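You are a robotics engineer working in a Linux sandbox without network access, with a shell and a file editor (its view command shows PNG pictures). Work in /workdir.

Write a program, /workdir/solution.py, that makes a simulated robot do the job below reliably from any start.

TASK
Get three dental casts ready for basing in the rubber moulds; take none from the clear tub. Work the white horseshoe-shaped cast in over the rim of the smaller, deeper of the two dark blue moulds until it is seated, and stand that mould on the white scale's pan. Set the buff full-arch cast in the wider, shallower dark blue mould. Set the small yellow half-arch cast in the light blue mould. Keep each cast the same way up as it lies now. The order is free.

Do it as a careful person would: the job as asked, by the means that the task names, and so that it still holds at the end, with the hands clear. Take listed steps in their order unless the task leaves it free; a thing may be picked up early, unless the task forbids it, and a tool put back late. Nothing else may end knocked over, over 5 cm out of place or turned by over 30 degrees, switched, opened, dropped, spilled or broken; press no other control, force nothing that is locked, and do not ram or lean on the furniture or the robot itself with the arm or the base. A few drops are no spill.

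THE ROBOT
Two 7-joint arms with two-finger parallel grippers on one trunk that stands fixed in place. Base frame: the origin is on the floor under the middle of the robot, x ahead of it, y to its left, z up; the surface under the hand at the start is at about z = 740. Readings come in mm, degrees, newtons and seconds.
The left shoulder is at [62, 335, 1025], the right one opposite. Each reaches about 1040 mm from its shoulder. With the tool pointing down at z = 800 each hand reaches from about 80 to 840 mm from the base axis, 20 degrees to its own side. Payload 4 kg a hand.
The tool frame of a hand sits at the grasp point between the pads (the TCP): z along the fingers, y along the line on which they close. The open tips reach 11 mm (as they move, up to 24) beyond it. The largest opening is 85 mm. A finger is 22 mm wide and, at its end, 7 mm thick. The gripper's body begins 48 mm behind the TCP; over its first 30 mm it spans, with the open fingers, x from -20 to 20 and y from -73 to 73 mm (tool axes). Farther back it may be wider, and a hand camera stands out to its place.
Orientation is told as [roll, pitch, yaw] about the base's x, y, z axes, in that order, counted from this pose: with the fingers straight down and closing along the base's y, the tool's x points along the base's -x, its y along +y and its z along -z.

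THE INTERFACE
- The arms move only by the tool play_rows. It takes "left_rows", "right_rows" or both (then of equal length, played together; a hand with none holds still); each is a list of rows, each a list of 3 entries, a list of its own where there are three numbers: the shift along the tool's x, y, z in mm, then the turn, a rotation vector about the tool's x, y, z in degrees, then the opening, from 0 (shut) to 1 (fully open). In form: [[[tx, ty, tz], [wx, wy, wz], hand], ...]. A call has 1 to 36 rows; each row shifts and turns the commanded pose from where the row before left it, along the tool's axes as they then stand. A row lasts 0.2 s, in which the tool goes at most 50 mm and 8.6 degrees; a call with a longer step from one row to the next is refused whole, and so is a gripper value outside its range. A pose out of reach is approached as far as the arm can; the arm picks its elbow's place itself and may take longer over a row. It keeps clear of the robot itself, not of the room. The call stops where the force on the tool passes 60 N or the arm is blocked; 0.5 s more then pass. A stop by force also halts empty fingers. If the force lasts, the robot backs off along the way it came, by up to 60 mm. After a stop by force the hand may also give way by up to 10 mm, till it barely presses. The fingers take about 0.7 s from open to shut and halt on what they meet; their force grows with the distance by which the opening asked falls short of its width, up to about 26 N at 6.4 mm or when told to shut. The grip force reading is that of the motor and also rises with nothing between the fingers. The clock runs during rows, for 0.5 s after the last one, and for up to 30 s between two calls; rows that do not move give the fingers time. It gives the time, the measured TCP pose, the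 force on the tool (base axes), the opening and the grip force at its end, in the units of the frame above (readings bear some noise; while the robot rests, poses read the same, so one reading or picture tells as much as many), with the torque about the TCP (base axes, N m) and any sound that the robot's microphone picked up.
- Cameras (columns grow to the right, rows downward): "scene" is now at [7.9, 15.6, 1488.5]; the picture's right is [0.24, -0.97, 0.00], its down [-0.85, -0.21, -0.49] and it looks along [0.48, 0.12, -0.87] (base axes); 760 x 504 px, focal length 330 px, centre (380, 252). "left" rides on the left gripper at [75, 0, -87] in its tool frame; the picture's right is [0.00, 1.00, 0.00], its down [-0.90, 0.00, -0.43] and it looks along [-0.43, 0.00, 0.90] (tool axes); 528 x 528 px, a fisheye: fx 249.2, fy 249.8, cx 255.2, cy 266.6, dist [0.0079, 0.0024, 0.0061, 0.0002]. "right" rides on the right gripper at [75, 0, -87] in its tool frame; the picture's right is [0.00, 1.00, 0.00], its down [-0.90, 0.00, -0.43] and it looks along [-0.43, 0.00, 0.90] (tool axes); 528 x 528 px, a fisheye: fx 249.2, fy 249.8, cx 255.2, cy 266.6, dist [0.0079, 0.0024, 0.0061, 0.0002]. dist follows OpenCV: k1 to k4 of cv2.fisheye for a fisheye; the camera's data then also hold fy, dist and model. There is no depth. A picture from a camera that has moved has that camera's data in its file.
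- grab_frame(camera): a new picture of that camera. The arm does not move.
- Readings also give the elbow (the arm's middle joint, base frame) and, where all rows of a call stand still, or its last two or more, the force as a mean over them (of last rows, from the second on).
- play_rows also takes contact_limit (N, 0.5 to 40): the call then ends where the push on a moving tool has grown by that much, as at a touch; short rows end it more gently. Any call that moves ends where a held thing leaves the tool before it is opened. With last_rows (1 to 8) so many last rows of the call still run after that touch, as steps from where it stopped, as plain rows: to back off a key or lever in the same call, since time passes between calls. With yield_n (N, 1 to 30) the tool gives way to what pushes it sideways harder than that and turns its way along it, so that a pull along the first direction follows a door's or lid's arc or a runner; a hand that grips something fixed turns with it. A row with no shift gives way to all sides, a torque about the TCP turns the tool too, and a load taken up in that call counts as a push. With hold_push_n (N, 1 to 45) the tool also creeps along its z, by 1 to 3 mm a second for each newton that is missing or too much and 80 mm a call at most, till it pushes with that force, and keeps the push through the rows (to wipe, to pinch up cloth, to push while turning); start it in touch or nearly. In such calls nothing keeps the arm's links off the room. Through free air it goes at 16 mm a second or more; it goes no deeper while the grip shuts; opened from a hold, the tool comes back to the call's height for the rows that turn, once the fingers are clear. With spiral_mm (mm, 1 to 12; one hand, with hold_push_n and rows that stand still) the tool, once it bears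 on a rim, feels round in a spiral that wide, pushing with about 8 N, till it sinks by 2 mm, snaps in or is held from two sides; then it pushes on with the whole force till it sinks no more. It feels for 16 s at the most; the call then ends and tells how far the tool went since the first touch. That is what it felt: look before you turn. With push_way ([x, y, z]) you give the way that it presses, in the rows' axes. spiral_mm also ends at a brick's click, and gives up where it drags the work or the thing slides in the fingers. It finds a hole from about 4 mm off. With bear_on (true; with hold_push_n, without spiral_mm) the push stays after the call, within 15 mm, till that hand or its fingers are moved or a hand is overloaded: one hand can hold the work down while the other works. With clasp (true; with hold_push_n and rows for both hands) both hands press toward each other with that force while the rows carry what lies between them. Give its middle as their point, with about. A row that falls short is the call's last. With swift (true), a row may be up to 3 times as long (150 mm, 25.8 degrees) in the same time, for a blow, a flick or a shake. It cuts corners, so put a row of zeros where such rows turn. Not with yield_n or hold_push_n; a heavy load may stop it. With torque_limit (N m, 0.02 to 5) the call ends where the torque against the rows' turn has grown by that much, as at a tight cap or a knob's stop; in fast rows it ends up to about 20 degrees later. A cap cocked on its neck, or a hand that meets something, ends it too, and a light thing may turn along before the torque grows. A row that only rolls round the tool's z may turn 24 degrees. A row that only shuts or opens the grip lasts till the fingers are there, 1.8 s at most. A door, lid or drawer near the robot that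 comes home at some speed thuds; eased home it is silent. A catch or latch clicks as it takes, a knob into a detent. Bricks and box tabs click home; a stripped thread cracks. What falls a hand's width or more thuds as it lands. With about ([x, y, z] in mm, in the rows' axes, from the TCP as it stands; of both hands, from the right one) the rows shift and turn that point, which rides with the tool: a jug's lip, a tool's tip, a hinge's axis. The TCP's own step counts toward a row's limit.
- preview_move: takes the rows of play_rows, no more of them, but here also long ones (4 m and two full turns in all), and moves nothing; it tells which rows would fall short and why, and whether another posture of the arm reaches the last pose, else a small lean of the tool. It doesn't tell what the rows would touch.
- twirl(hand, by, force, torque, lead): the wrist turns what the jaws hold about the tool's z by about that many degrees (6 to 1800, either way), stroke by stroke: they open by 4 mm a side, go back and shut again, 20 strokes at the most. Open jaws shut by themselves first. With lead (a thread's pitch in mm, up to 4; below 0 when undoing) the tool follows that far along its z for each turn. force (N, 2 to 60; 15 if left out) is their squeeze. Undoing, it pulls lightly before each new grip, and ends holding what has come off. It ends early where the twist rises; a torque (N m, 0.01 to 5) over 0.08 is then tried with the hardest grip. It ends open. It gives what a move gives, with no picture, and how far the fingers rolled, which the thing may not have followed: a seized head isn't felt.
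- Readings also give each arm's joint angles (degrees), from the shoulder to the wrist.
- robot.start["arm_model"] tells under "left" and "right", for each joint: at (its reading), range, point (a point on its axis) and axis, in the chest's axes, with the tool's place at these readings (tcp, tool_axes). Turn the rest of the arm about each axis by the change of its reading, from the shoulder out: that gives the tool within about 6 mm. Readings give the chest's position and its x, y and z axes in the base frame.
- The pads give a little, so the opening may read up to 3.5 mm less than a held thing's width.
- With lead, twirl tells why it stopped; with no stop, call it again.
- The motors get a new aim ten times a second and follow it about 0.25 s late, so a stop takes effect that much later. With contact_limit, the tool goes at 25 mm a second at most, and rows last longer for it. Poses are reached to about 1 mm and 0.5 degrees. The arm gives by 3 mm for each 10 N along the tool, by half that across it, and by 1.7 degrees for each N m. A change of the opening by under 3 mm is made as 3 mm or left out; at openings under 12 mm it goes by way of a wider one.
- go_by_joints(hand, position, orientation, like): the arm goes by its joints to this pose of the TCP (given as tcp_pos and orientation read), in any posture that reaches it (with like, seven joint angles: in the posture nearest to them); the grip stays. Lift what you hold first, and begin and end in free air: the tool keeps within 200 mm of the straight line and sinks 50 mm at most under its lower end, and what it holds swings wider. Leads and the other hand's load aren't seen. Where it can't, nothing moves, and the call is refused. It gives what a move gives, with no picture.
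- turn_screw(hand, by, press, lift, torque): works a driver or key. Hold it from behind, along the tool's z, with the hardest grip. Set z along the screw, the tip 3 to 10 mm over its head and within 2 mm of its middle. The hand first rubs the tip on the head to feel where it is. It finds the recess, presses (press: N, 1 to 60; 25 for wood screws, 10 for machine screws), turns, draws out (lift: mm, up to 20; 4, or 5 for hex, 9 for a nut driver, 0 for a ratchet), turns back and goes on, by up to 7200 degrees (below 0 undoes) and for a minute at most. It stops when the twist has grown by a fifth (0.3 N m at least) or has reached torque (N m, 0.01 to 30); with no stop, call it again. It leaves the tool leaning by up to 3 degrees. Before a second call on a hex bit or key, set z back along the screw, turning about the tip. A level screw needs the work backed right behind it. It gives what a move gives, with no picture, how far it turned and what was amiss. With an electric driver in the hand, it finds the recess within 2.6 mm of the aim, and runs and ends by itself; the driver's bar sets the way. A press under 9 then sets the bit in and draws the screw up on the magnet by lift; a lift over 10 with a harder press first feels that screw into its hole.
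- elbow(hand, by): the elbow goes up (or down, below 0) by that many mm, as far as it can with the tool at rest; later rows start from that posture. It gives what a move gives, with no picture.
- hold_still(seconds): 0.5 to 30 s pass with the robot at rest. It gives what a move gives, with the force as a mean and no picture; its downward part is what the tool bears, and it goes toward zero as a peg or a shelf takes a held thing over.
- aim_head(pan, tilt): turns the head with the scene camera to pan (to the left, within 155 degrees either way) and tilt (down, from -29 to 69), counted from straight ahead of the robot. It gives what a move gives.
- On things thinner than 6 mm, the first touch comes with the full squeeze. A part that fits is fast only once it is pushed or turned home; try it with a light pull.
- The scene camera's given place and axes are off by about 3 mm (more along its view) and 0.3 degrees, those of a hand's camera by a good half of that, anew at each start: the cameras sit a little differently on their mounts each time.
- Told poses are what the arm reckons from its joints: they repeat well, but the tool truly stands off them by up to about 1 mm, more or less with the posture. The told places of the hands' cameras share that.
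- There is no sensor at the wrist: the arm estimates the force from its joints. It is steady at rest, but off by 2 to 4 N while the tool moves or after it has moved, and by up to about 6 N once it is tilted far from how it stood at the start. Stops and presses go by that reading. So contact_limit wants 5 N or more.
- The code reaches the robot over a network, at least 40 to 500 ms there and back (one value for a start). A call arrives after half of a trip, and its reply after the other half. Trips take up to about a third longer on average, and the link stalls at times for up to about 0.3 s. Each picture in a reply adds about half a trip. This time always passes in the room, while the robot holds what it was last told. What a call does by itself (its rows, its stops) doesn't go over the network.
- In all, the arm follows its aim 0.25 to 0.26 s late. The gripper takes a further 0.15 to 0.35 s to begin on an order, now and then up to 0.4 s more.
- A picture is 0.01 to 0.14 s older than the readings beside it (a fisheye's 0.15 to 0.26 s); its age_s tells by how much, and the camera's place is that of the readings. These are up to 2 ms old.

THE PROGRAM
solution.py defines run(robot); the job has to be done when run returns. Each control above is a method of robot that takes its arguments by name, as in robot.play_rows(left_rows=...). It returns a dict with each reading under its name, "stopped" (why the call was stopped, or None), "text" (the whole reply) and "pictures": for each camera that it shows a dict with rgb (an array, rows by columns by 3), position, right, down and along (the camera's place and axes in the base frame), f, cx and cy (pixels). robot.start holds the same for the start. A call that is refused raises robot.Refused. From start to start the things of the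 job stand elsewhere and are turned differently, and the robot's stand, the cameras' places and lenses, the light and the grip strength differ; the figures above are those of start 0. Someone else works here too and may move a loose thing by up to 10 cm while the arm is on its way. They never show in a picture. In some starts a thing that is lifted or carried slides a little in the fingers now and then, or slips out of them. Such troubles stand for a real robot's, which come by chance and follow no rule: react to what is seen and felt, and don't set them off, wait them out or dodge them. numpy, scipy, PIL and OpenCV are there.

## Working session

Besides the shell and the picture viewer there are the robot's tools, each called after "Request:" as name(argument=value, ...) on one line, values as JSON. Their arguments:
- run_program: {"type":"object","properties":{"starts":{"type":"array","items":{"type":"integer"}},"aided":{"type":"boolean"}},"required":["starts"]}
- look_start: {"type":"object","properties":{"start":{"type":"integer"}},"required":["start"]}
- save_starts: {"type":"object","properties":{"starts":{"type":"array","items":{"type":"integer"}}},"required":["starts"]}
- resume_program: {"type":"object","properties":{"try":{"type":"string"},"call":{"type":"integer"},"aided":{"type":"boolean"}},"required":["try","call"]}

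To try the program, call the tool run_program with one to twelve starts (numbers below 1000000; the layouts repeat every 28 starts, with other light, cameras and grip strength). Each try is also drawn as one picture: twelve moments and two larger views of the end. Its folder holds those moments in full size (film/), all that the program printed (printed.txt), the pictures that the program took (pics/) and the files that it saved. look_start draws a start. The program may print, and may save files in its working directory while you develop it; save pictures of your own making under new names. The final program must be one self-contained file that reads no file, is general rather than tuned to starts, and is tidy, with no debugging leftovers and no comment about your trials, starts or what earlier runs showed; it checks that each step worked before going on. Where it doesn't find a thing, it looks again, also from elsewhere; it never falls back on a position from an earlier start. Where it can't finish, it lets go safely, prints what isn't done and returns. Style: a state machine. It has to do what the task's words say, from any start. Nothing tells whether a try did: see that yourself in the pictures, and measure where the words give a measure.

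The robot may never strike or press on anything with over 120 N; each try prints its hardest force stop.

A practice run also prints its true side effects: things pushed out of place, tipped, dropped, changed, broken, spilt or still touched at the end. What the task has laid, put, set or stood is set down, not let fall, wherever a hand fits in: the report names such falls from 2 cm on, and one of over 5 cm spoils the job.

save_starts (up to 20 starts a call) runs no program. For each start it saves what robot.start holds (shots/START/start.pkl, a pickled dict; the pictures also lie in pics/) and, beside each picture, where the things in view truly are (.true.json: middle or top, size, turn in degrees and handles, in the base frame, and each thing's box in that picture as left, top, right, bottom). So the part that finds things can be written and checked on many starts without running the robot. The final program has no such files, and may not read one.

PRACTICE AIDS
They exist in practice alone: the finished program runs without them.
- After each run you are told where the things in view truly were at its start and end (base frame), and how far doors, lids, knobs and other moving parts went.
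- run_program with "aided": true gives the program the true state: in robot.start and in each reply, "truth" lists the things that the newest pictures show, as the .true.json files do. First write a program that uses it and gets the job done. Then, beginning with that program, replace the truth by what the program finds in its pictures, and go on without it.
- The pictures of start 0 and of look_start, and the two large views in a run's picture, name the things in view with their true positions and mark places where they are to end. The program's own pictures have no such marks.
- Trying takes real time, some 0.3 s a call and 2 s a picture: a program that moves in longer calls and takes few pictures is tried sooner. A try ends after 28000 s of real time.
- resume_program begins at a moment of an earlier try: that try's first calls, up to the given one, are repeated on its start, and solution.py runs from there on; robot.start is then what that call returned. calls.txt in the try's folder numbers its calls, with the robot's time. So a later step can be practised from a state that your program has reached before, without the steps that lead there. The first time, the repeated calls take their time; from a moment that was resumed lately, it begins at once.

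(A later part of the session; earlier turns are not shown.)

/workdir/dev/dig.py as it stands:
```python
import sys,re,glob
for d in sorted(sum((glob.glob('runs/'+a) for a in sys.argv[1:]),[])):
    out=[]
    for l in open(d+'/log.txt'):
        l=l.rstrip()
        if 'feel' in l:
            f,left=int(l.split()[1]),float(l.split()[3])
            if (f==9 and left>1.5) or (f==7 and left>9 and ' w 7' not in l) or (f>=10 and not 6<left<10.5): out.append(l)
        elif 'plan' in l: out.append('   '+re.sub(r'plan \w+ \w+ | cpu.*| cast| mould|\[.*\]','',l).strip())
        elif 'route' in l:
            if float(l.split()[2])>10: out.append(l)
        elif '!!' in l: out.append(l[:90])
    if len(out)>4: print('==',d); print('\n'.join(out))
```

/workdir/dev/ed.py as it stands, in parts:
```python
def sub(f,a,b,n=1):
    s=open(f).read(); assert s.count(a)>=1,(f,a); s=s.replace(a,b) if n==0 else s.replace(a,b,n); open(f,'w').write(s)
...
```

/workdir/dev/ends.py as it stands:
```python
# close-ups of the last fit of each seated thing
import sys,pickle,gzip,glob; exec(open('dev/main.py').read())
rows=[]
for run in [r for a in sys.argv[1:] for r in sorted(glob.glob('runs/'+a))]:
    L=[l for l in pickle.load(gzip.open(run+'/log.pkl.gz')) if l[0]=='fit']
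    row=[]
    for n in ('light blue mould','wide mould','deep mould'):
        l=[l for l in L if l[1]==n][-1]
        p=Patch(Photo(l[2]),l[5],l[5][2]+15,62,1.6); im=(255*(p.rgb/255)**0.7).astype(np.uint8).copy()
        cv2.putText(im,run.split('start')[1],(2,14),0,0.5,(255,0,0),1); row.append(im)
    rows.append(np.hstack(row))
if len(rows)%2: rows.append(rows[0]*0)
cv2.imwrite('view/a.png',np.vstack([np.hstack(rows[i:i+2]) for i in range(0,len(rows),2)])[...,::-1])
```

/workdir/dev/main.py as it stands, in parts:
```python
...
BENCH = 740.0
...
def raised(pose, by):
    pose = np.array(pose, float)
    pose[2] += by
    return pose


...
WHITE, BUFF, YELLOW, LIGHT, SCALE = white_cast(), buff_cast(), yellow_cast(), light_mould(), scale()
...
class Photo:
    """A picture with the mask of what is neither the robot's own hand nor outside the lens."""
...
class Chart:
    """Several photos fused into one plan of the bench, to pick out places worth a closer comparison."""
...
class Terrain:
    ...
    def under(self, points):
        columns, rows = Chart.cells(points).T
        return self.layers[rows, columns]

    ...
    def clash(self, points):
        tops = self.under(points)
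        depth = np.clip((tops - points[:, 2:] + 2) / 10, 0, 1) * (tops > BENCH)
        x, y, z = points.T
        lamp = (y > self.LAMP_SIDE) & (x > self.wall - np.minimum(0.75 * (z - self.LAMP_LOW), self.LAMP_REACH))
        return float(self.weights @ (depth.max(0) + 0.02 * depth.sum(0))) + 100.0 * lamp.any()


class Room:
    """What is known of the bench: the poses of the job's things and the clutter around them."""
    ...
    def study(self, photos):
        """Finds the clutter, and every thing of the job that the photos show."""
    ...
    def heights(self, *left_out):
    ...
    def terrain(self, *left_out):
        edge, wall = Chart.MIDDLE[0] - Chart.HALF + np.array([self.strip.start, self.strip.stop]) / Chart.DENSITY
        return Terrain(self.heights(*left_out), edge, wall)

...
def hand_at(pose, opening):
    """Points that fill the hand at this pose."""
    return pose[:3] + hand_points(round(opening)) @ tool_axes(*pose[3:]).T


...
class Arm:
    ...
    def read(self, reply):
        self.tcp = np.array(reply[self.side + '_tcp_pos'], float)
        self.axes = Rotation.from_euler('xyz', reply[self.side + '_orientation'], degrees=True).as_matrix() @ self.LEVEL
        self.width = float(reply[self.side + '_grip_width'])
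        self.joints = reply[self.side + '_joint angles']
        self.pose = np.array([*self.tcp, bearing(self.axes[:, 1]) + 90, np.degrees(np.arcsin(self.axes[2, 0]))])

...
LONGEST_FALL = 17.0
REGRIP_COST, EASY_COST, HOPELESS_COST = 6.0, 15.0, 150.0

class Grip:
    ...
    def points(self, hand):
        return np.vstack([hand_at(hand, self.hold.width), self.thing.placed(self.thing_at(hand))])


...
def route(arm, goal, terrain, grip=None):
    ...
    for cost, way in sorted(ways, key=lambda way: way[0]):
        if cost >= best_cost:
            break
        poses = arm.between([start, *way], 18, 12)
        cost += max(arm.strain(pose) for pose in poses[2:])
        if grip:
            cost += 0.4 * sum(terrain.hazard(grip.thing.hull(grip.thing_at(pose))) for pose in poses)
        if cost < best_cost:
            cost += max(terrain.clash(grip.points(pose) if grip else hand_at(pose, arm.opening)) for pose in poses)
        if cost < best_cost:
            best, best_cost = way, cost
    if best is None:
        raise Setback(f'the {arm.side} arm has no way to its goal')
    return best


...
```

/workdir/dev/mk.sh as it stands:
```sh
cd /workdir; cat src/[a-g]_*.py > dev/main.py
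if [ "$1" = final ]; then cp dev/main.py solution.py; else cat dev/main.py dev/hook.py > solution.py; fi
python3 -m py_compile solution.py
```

```bash
cd /workdir && python3 dev/dig.py '035*'; grep -h sight runs/035*/log.txt | awk '{print}' | head -60
```

```text
== runs/035_start230
   yellow: left tilt 0 dir 0/2 cost 1.3 -> light blue
   buff: left tilt 18 dir 150/11 cost 2.0 -> wide
  !! Setback('the left arm was stopped: stopped in row 4 (left hand): the held thing left 
   buff: left tilt 10 dir -14/14 cost 1.2 -> wide
    route clash 100.0 via [617.9, 76.2, 819.6, 81.0, 10.0] goal [513.7, -114.4, 819.7, -281.0, 10.0]
   white: left tilt 0 dir 0/14 cost 2.5 -> deep
   deep: right tilt 0 dir 90/10 cost 0.8 -> scale
== runs/035_start236
   yellow: left tilt 0 dir 0/2 cost 1.9 -> light blue
   buff: left tilt 18 dir 22/13 cost 1.6 -> wide
   white: left tilt 0 dir 0/14 cost 2.1 -> deep
  !! Setback('the left arm was stopped: stopped in row 5 (left hand): the held thing left 
   white: right tilt 25 dir 0/14 cost 6.4 -> deep
  !! Setback('the right arm was stopped: stopped in row 9 (right hand): the held thing lef
   white: right tilt 10 dir 0/14 cost 6.9 -> deep
  !! Setback('the right arm was stopped: stopped in row 4 (right hand): the held thing lef
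   white: left tilt 0 dir 0/14 cost 9.5 -> deep
   deep: right tilt 0 dir 90/10 cost 0.5 -> scale
== runs/035_start243
   yellow: left tilt 0 dir 0/2 cost 1.3 -> light blue
   buff: left tilt 18 dir 42/2 cost 9.4 -> None
    feel 7 left 10.22 F [1.0, -0.5, 2.6] w 55.5 touch
   buff: right tilt 18 dir 22/13 cost 2.1 -> wide
   white: left tilt 0 dir 0/14 cost 4.9 -> deep
   deep: left tilt 0 dir 90/10 cost 6.5 -> None
   deep: right tilt 0 dir 90/10 cost 0.5 -> scale
== runs/035_start248
   yellow: left tilt 0 dir 0/2 cost 1.3 -> light blue
   buff: left tilt 18 dir 150/11 cost 2.3 -> wide
   deep: left tilt 10 dir 90/10 cost 8.7 -> None
    feel 7 left 16.19 F [-1.8, 3.0, -1.9] w 64.7 touch
   white: right tilt 0 dir 0/14 cost 1.9 -> deep
   deep: right tilt 0 dir 90/10 cost 0.5 -> scale
    sight [27.0, 90.0, -71.0] edge 298.0 x 343.6 True
    sight [83.0, -43.0, -77.0] edge 298.0 x 629.5 True
    sight [93.0, -0.0, -80.0] edge 298.0 x 494.4 True
    sight [81.0, 46.0, -72.0] edge 350.0 x 404.9 True
    sight [66.0, -67.0, -79.0] edge 350.0 x 632.8 True
    sight [95.0, 0.0, -78.0] edge 350.0 x 549.6 True
    sight [26.0, -91.0, -71.0] edge 350.0 x 405.3 True
    sight [94.0, 2.0, -77.0] edge 350.0 x 721.2 True
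    sight [97.0, 3.0, -78.0] edge 350.0 x 443.7 True
    sight [4.0, -96.0, -72.0] edge 350.0 x 407.3 True
    sight [69.0, -66.0, -78.0] edge 350.0 x 513.1 True
    sight [100.0, -1.0, -77.0] edge 350.0 x 396.6 True
    sight [93.0, 1.0, -71.0] edge 350.0 x 492.9 True
    sight [46.0, 85.0, -82.0] edge 350.0 x 396.4 True
    sight [84.0, -47.0, -78.0] edge 350.0 x 400.6 True
    sight [64.0, -68.0, -72.0] edge 350.0 x 391.0 True
    sight [94.0, 1.0, -74.0] edge 350.0 x 576.2 True
    sight [-3.0, 93.0, -78.0] edge 350.0 x 380.5 True
    sight [95.0, -1.0, -71.0] edge 352.0 x 394.9 True
    sight [82.0, -48.0, -81.0] edge 352.0 x 728.7 True
    sight [94.0, 2.0, -78.0] edge 352.0 x 501.5 True
    sight [97.0, 0.0, -71.0] edge 350.0 x 453.5 True
    sight [79.0, -44.0, -78.0] edge 350.0 x 651.2 True
    sight [96.0, -2.0, -79.0] edge 350.0 x 647.1 True
    sight [94.0, 0.0, -71.0] edge 350.0 x 475.4 True
    sight [92.0, 1.0, -81.0] edge 350.0 x 588.0 True
    sight [-0.0, 95.0, -77.0] edge 350.0 x 398.3 True
    sight [66.0, -67.0, -71.0] edge 400.0 x 441.9 True
    sight [93.0, 0.0, -78.0] edge 400.0 x 738.9 True
    sight [94.0, -0.0, -78.0] edge 400.0 x 560.7 True
    sight [21.0, -97.0, -70.0] edge 402.0 x 452.2 True
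    sight [97.0, -3.0, -76.0] edge 402.0 x 629.2 True
    sight [94.0, 2.0, -79.0] edge 402.0 x 491.7 True
    sight [94.0, -25.0, -71.0] edge 300.0 x 342.6 True
    sight [98.0, -1.0, -77.0] edge 300.0 x 601.6 True
    sight [96.0, -0.0, -78.0] edge 300.0 x 453.0 True
```

```bash
cd /workdir && python3 dev/ends.py '035*' && echo ok
```

```text
ok
```

```bash
cd /workdir && sed -n 1,200p runs/035_start230/log.txt | cut -c1-170 | sed -n 20,70p
```

```text
approach 34 t 78
    see 37 buff cast  [762.3, 268.1, 740.0, 179.2] 0.58 
grasp 37 t 85 w 84.3 j [11, 62, -3, 50, 22, 64, -80]
    feel 9 left 0.47 F [0.8, -1.4, 1.6] w 84.3 
    shut 64.5 35.3
    see 41 buff cast  [761.7, 268.3, 740.0, 179.5] 0.57 
carry 42 t 93 w 62.7 j [11, 62, -2, 50, 21, 64, -80]
   STOP 43 stopped in row 4 (left hand): the held thing left the tool; the commanded pose is now the 
  !! Setback('the left arm was stopped: stopped in row 4 (left hand): the held thing left the tool; the commanded pose is now the measured one')
recover 43 t 95 w 0.0 j [17, 58, -3, 57, 23, 62, -89]
survey 45 t 98
    study whit:[605, 245, 740, -34] buff:[732, 250, 740, -173] yell:[395, -199, 744, 83] deep:[402, 262, 740, -176] wide:[592, -61, 740, -7] ligh:[400, -201, 740, 15] sca
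    plan buff cast buff cast: left tilt 10 dir -14/14 cost 1.2 -> wide mould [593.0, -57.0, 744.0, -177.0] cpu 0.0
approach 61 t 121
    see 64 buff cast  [727.0, 254.2, 740.0, -172.9] 0.54 
grasp 64 t 143 w 80.1 j [12, 63, 5, 45, 6, 73, -95]
    feel 9 left -0.07 F [0.9, -1.2, 1.6] w 80.1 
    shut 60.0 35.4
    see 68 buff cast  [726.5, 253.8, 740.0, -173.0] 0.54 
carry 69 t 151 w 60.0 j [12, 61, 6, 48, 5, 72, -94]
    route clash 100.0 via [617.9, 76.2, 819.6, 81.0, 10.0] goal [513.7, -114.4, 819.7, -281.0, 10.0]
    see 71 wide mould  [591.5, -58.4, 740.0, -6.5] 0.69 
    sight [69.0, -66.0, -78.0] edge 350.0 x 513.1 True
lower 71 t 156
    see 73 wide mould  [590.9, -58.9, 740.0, -6.3] 0.6 
    feel 7 left 1.74 F [-2.0, -0.3, 2.1] w 58.5 
verify 77 t 165 w 68.4 j [41, 62, 5, 46, 4, 78, -118]
    see 78 wide mould  [591.4, -58.4, 740.0, -6.1] 0.65 
    see 78 buff cast  [591.0, -53.9, 744.0, 175.1] 0.39 
    plan white cast white cast: left tilt 0 dir 0/14 cost 2.5 -> deep mould [402.0, 261.0, 743.0, -176.0] cpu 0.0
approach 78 t 165
    see 81 white cast  [603.6, 248.6, 740.0, -34.1] 0.46 
grasp 81 t 171 w 80.4 j [4, 46, -6, 81, 6, 53, -67]
    feel 9 left -0.6 F [1.9, -0.4, 0.0] w 80.4 
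    shut 60.9 35.9
    see 85 white cast  [602.9, 248.9, 740.0, -34.2] 0.45 
carry 86 t 178 w 60.9 j [4, 46, -5, 81, 5, 53, -67]
    see 88 deep mould  [402.0, 258.1, 740.0, -177.4] 0.72 
    sight [100.0, -1.0, -77.0] edge 350.0 x 396.6 True
lower 88 t 184
    see 90 deep mould  [401.6, 257.9, 740.0, -176.5] 0.48 
    feel 7 left -0.2 F [2.0, -0.8, -0.7] w 60.9 
verify 94 t 192 w 69.6 j [-19, 34, -47, 120, 38, 42, 34]
    see 95 deep mould  [401.9, 256.9, 740.0, -177.0] 0.69 
    see 95 deep mould  [401.8, 256.9, 740.0, -176.7] 0.69 
    see 95 white cast  [403.0, 256.1, 743.0, -177.0] 0.55 
press 95 t 192
    feel 10 left 6.89 F [0.2, -1.1, 1.6] w 42.3 touch
    feel 10 left 6.91 F [2.0, -2.8, 1.2] w 11.7 touch
    plan deep mould deep mould: right tilt 0 dir 90/10 cost 0.8 -> scale [609.0, -251.0, 758.0, 90.0] cpu 0.0
approach 104 t 208
```

View /workdir/view/a.png

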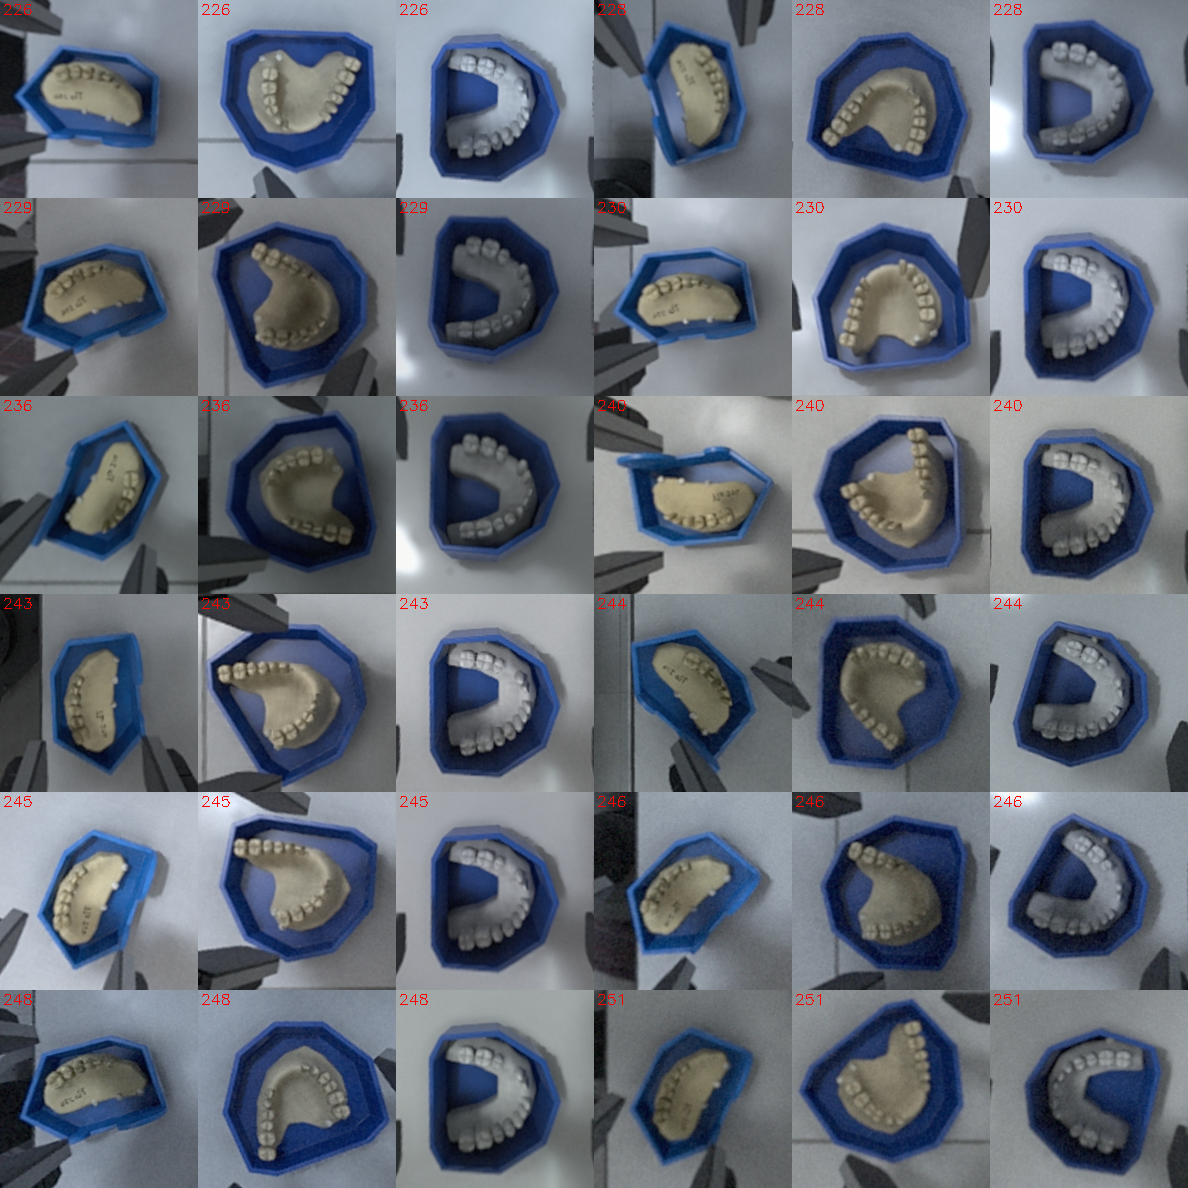

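```bash
cd /workdir && cat dev/ed.py && python3 - <<'E'
exec(open('dev/ed.py').read())
sub('src/f_plan.py',"""            cost += max(terrain.clash(grip.points(pose) if grip else hand_at(pose, arm.opening)) for pose in poses)
""","""            clashes = [terrain.clash(grip.points(pose) if grip else hand_at(pose, arm.opening)) for pose in poses]
            cost += max(clashes) + sum(max(clash - GRAZE_COST, 0) for clash in clashes) / 3
""")
sub('src/f_plan.py',"""REGRIP_COST, EASY_COST, HOPELESS_COST = 6.0, 15.0, 150.0""","""REGRIP_COST, EASY_COST, GRAZE_COST, HOPELESS_COST = 6.0, 15.0, 20.0, 150.0""")
E
grep -n "GRAZE" src/*.py; awk 'length>120' src/*.py; sh dev/mk.sh; python3 -m pyflakes dev/main.py 2>&1 | head; grep -h "route clash" runs/03[345]*/log.txt | awk '{print $3}' | sort -n | tail -20 | tr '\n' ' '
```

```text
def sub(f,a,b,n=1):
    s=open(f).read(); assert s.count(a)>=1,(f,a); s=s.replace(a,b) if n==0 else s.replace(a,b,n); open(f,'w').write(s)
def between(f,a,b,new):
    s=open(f).read(); i=s.index(a); j=s.index(b,i) if b else len(s); open(f,'w').write(s[:i]+new+s[j:])
src/f_plan.py:8:REGRIP_COST, EASY_COST, GRAZE_COST, HOPELESS_COST = 6.0, 15.0, 20.0, 150.0
src/f_plan.py:197:            cost += max(clashes) + sum(max(clash - GRAZE_COST, 0) for clash in clashes) / 3
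python3.13: No module named pyflakes
0.0 0.0 2.45 7.71 7.74 48.93 49.53 100.0 100.0 
```

```bash
cd /workdir && grep -n -B4 -A3 -E "route clash (48|49|100)" runs/03[34]*/log.txt | cut -c1-220
```

```text
runs/033_start209/log.txt-56-    see 76 scale  [456.9, -200.5, 740.0, -88.9] 0.49 
runs/033_start209/log.txt-57-    see 76 deep mould  [561.5, -200.2, 758.0, 90.0] 0.48 
runs/033_start209/log.txt-58-    plan buff cast buff cast: left tilt 30 dir 22/13 cost 53.7 -> wide mould [801.0, -5.0, 744.0, -160.0] cpu 1.0
runs/033_start209/log.txt-59-approach 76 t 150
runs/033_start209/log.txt:60:    route clash 48.93 via [587.7, 280.7, 945.3, 21.4, 14.8] goal [834.1, 92.1, 819.7, 16.4, 30.0]
runs/033_start209/log.txt-61-    see 80 buff cast  [840.1, 89.5, 740.0, -96.0] 0.57 
runs/033_start209/log.txt-62-grasp 80 t 161 w 74.9 j [16, 70, -28, 41, 55, 57, -63]
runs/033_start209/log.txt-63-    feel 9 left -0.89 F [1.4, -0.8, -0.4] w 74.9 
runs/033_start209/log.txt-64-    shut 51.2 31.4
runs/033_start209/log.txt-65-    see 84 buff cast  [840.8, 90.9, 740.0, -97.2] 0.56 
runs/033_start209/log.txt-66-carry 85 t 169 w 51.2 j [16, 69, -26, 42, 54, 56, -63]
runs/033_start209/log.txt:67:    route clash 49.53 via [809.3, -6.9, 832.8, -15.4, 30.1] goal [708.4, 10.5, 845.9, -47.0, 30.0]
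runs/033_start209/log.txt-68-    see 87 buff cast HAND [710.7, 3.0, 810.4, -160.4] 0.59 
runs/033_start209/log.txt-69-    see 87 wide mould  [799.5, -10.9, 740.0, 9.8] 0.61 
runs/033_start209/log.txt-70-lower 87 t 172
--
runs/034_start212/log.txt-41-    feel 9 left -0.2 F [-0.2, -0.3, -0.3] w 80.3 
runs/034_start212/log.txt-42-    shut 61.2 23.2
runs/034_start212/log.txt-43-    see 58 white cast  [683.4, 270.9, 740.0, -60.9] 0.45 
runs/034_start212/log.txt-44-carry 59 t 127 w 61.2 j [8, 56, 8, 59, -8, 66, -30]
runs/034_start212/log.txt:45:    route clash 100.0 via [488.5, 277.6, 818.0, 16.4, -0.1] goal [284.0, 277.0, 818.2, 3.0, 0.0]
runs/034_start212/log.txt-46-    see 61 white cast HAND [273.7, 275.4, 784.9, -87.7] 0.29 
runs/034_start212/log.txt-47-    see 61 deep mould  [375.6, 280.9, 740.0, -87.7] 0.71 
runs/034_start212/log.txt-48-lower 61 t 131
```

```bash
cd /workdir && cat > dev/unused.py <<'E'
import ast,re,collections
src=open('dev/main.py').read(); t=ast.parse(src)
words=collections.Counter(re.findall(r'[A-Za-z_]\w*',re.sub(r'""".*?"""|#.*','',src,flags=0)))
for n in ast.walk(t):
    if isinstance(n,(ast.FunctionDef,ast.ClassDef)) and words[n.name]<2: print('unused def',n.name)
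    if isinstance(n,ast.Attribute) and isinstance(n.ctx,ast.Store) and words[n.attr]<2: print('unused attr',n.attr)
    if isinstance(n,ast.FunctionDef):
        st={x.id for x in ast.walk(n) if isinstance(x,ast.Name) and isinstance(x.ctx,ast.Store)}|{a.arg for a in n.args.args}
        ld={x.id for x in ast.walk(n) if isinstance(x,ast.Name) and isinstance(x.ctx,ast.Load)}
        for v in st-ld-{'_','self','cls'}: print('unused local',n.name,v)
for n in t.body:
    if isinstance(n,ast.Assign):
        for x in ast.walk(n):
            if isinstance(x,ast.Name) and isinstance(x.ctx,ast.Store) and words[x.id]<2: print('unused global',x.id)
E
python3 dev/unused.py
```

```text
(no output)
```

```bash
cd /workdir && cat > dev/t40.py <<'E'
import sys,pickle,gzip
sys.path.insert(0,'dev')
from main import *
def load(run,k=0):
    L=pickle.load(gzip.open(f'runs/{run}/log.pkl.gz'))
    S=[e for e in L if e[0]=='survey'][k]
    ph=[]
    for pic,bits in S[1]:
        p=Photo(pic); p.clear=(np.unpackbits(bits)[:p.clear.size].reshape(p.clear.shape)*255).astype(np.uint8); ph.append(p)
    room=Room(); room.study(ph); return room,ph
if __name__=='__main__':
    room,ph=load('033_start209')
    T=room.terrain(BUFF); print(T.edge,T.wall,{s.name:p.round() for s,p in room.poses.items()})
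    pose=np.array([834.1, 92.1, 819.7, 16.4, 30.0])
    for pz in (pose,raised(pose,-45)):
        P=hand_at(pz,74); tops=T.under(P); hit=(tops[:,0]>P[:,2]-2)&(tops[:,0]>BENCH)
        print(T.clash(P),np.c_[P[hit],tops[hit,0]].round())
    ch=Chart(ph,BENCH+15); rgb=sum(p.rgb*(p.weight**2)[...,None] for p in ch.patches)/(sum(p.weight**2 for p in ch.patches)[...,None]+1e-3)
    h=cv2.applyColorMap((room.heights().clip(0,135)*1.88).astype(np.uint8),cv2.COLORMAP_JET)
    cv2.imwrite('view/a.png',np.hstack([np.rot90(x[::-1],1) for x in (rgb[...,::-1].astype(np.uint8),h)]))
E
python3 dev/t40.py; head -12 runs/033_start209/log.txt | cut -c1-220
```

```text
300.0 874.0 {'scale': array([ 453., -199.,  740.,  -90.]), 'wide mould': array([801.,  -9., 740.,  10.]), 'light blue mould': array([625., -38., 740., -96.]), 'deep mould': array([576.,  99., 740., 153.]), 'yellow cast': array([363., 323., 740.,  28.]), 'buff cast': array([841.,  90., 740., -96.]), 'white cast': array([452.,  88., 740., 156.])}
48.93 [[ 878.   91.  939. 1740.]]
50.25270780872533 [[ 758.   93.  825.  835.]
 [ 878.   91.  894. 1740.]]
survey 2 t 16
    study whit:[452, 88, 740, 156] buff:[841, 90, 740, -96] yell:[363, 323, 740, 28] deep:[576, 99, 740, 153] wide:[801, -9, 740, 10] ligh:[625, -38, 740, -96] scal:[453, -199, 740, -90] tub [614.0, 476.0]
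    plan yellow cast yellow cast: left tilt 10 dir 0/2 cost 5.2 -> light blue mould [623.0, -32.0, 744.0, -27.0] cpu 0.0
approach 17 t 37
    see 20 yellow cast  [361.8, 323.5, 740.0, 27.8] 0.53 
grasp 20 t 57 w 50.4 j [5, 28, -5, 126, 19, 34, -145]
    feel 9 left 0.02 F [0.1, -0.7, -0.1] w 50.4 
    shut 32.8 31.6
    see 24 yellow cast  [362.3, 323.2, 740.0, 27.2] 0.5 
carry 25 t 64 w 32.8 j [4, 27, -7, 127, 20, 34, -145]
    see 27 yellow cast HAND [583.0, -125.1, 784.1, -26.9] 0.51 
    see 27 light blue mould  [624.9, -40.3, 740.0, -95.4] 0.73 
```

View /workdir/view/a.png

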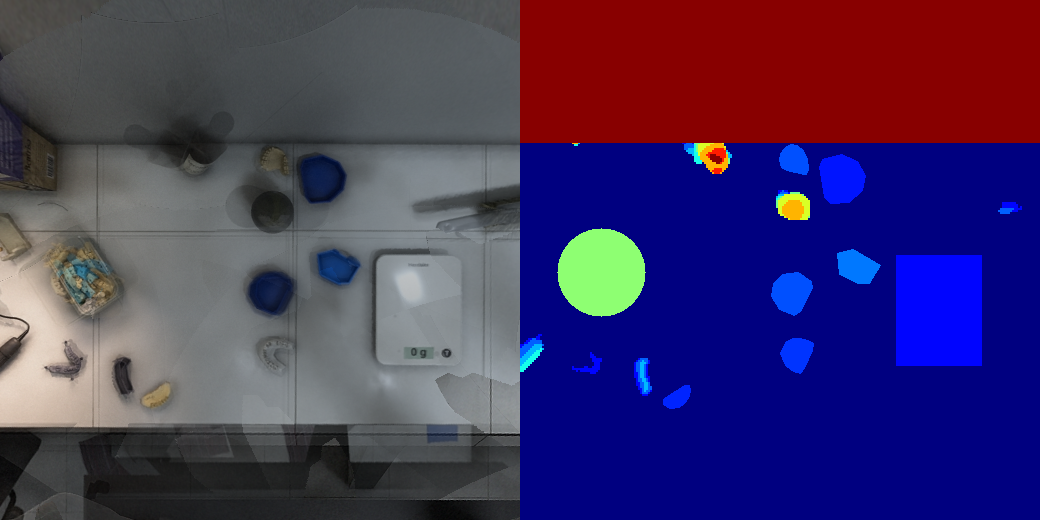

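```bash
cd /workdir && sh dev/mk.sh final && wc -l solution.py && grep -n -E "open\(|pickle|truth|import " solution.py; grep -n "print(" solution.py; md5sum solution.py; cp solution.py dev/final_v1.py
```

```text
1575 solution.py
6:import copy
7:import functools
8:import itertools
9:from collections import Counter, namedtuple
11:import cv2
12:import numpy as np
13:from scipy.spatial.transform import Rotation
1246:                print('Setback:', trouble)
1569:            print(f'Not done: the {task.thing.name} is not set in place on the {task.target.name}.')
1571:            print('Done: the three casts are in their moulds, and the deep mould stands on the scale.')
9dbb029c55c4ef0f1685663e30873520  solution.py
```

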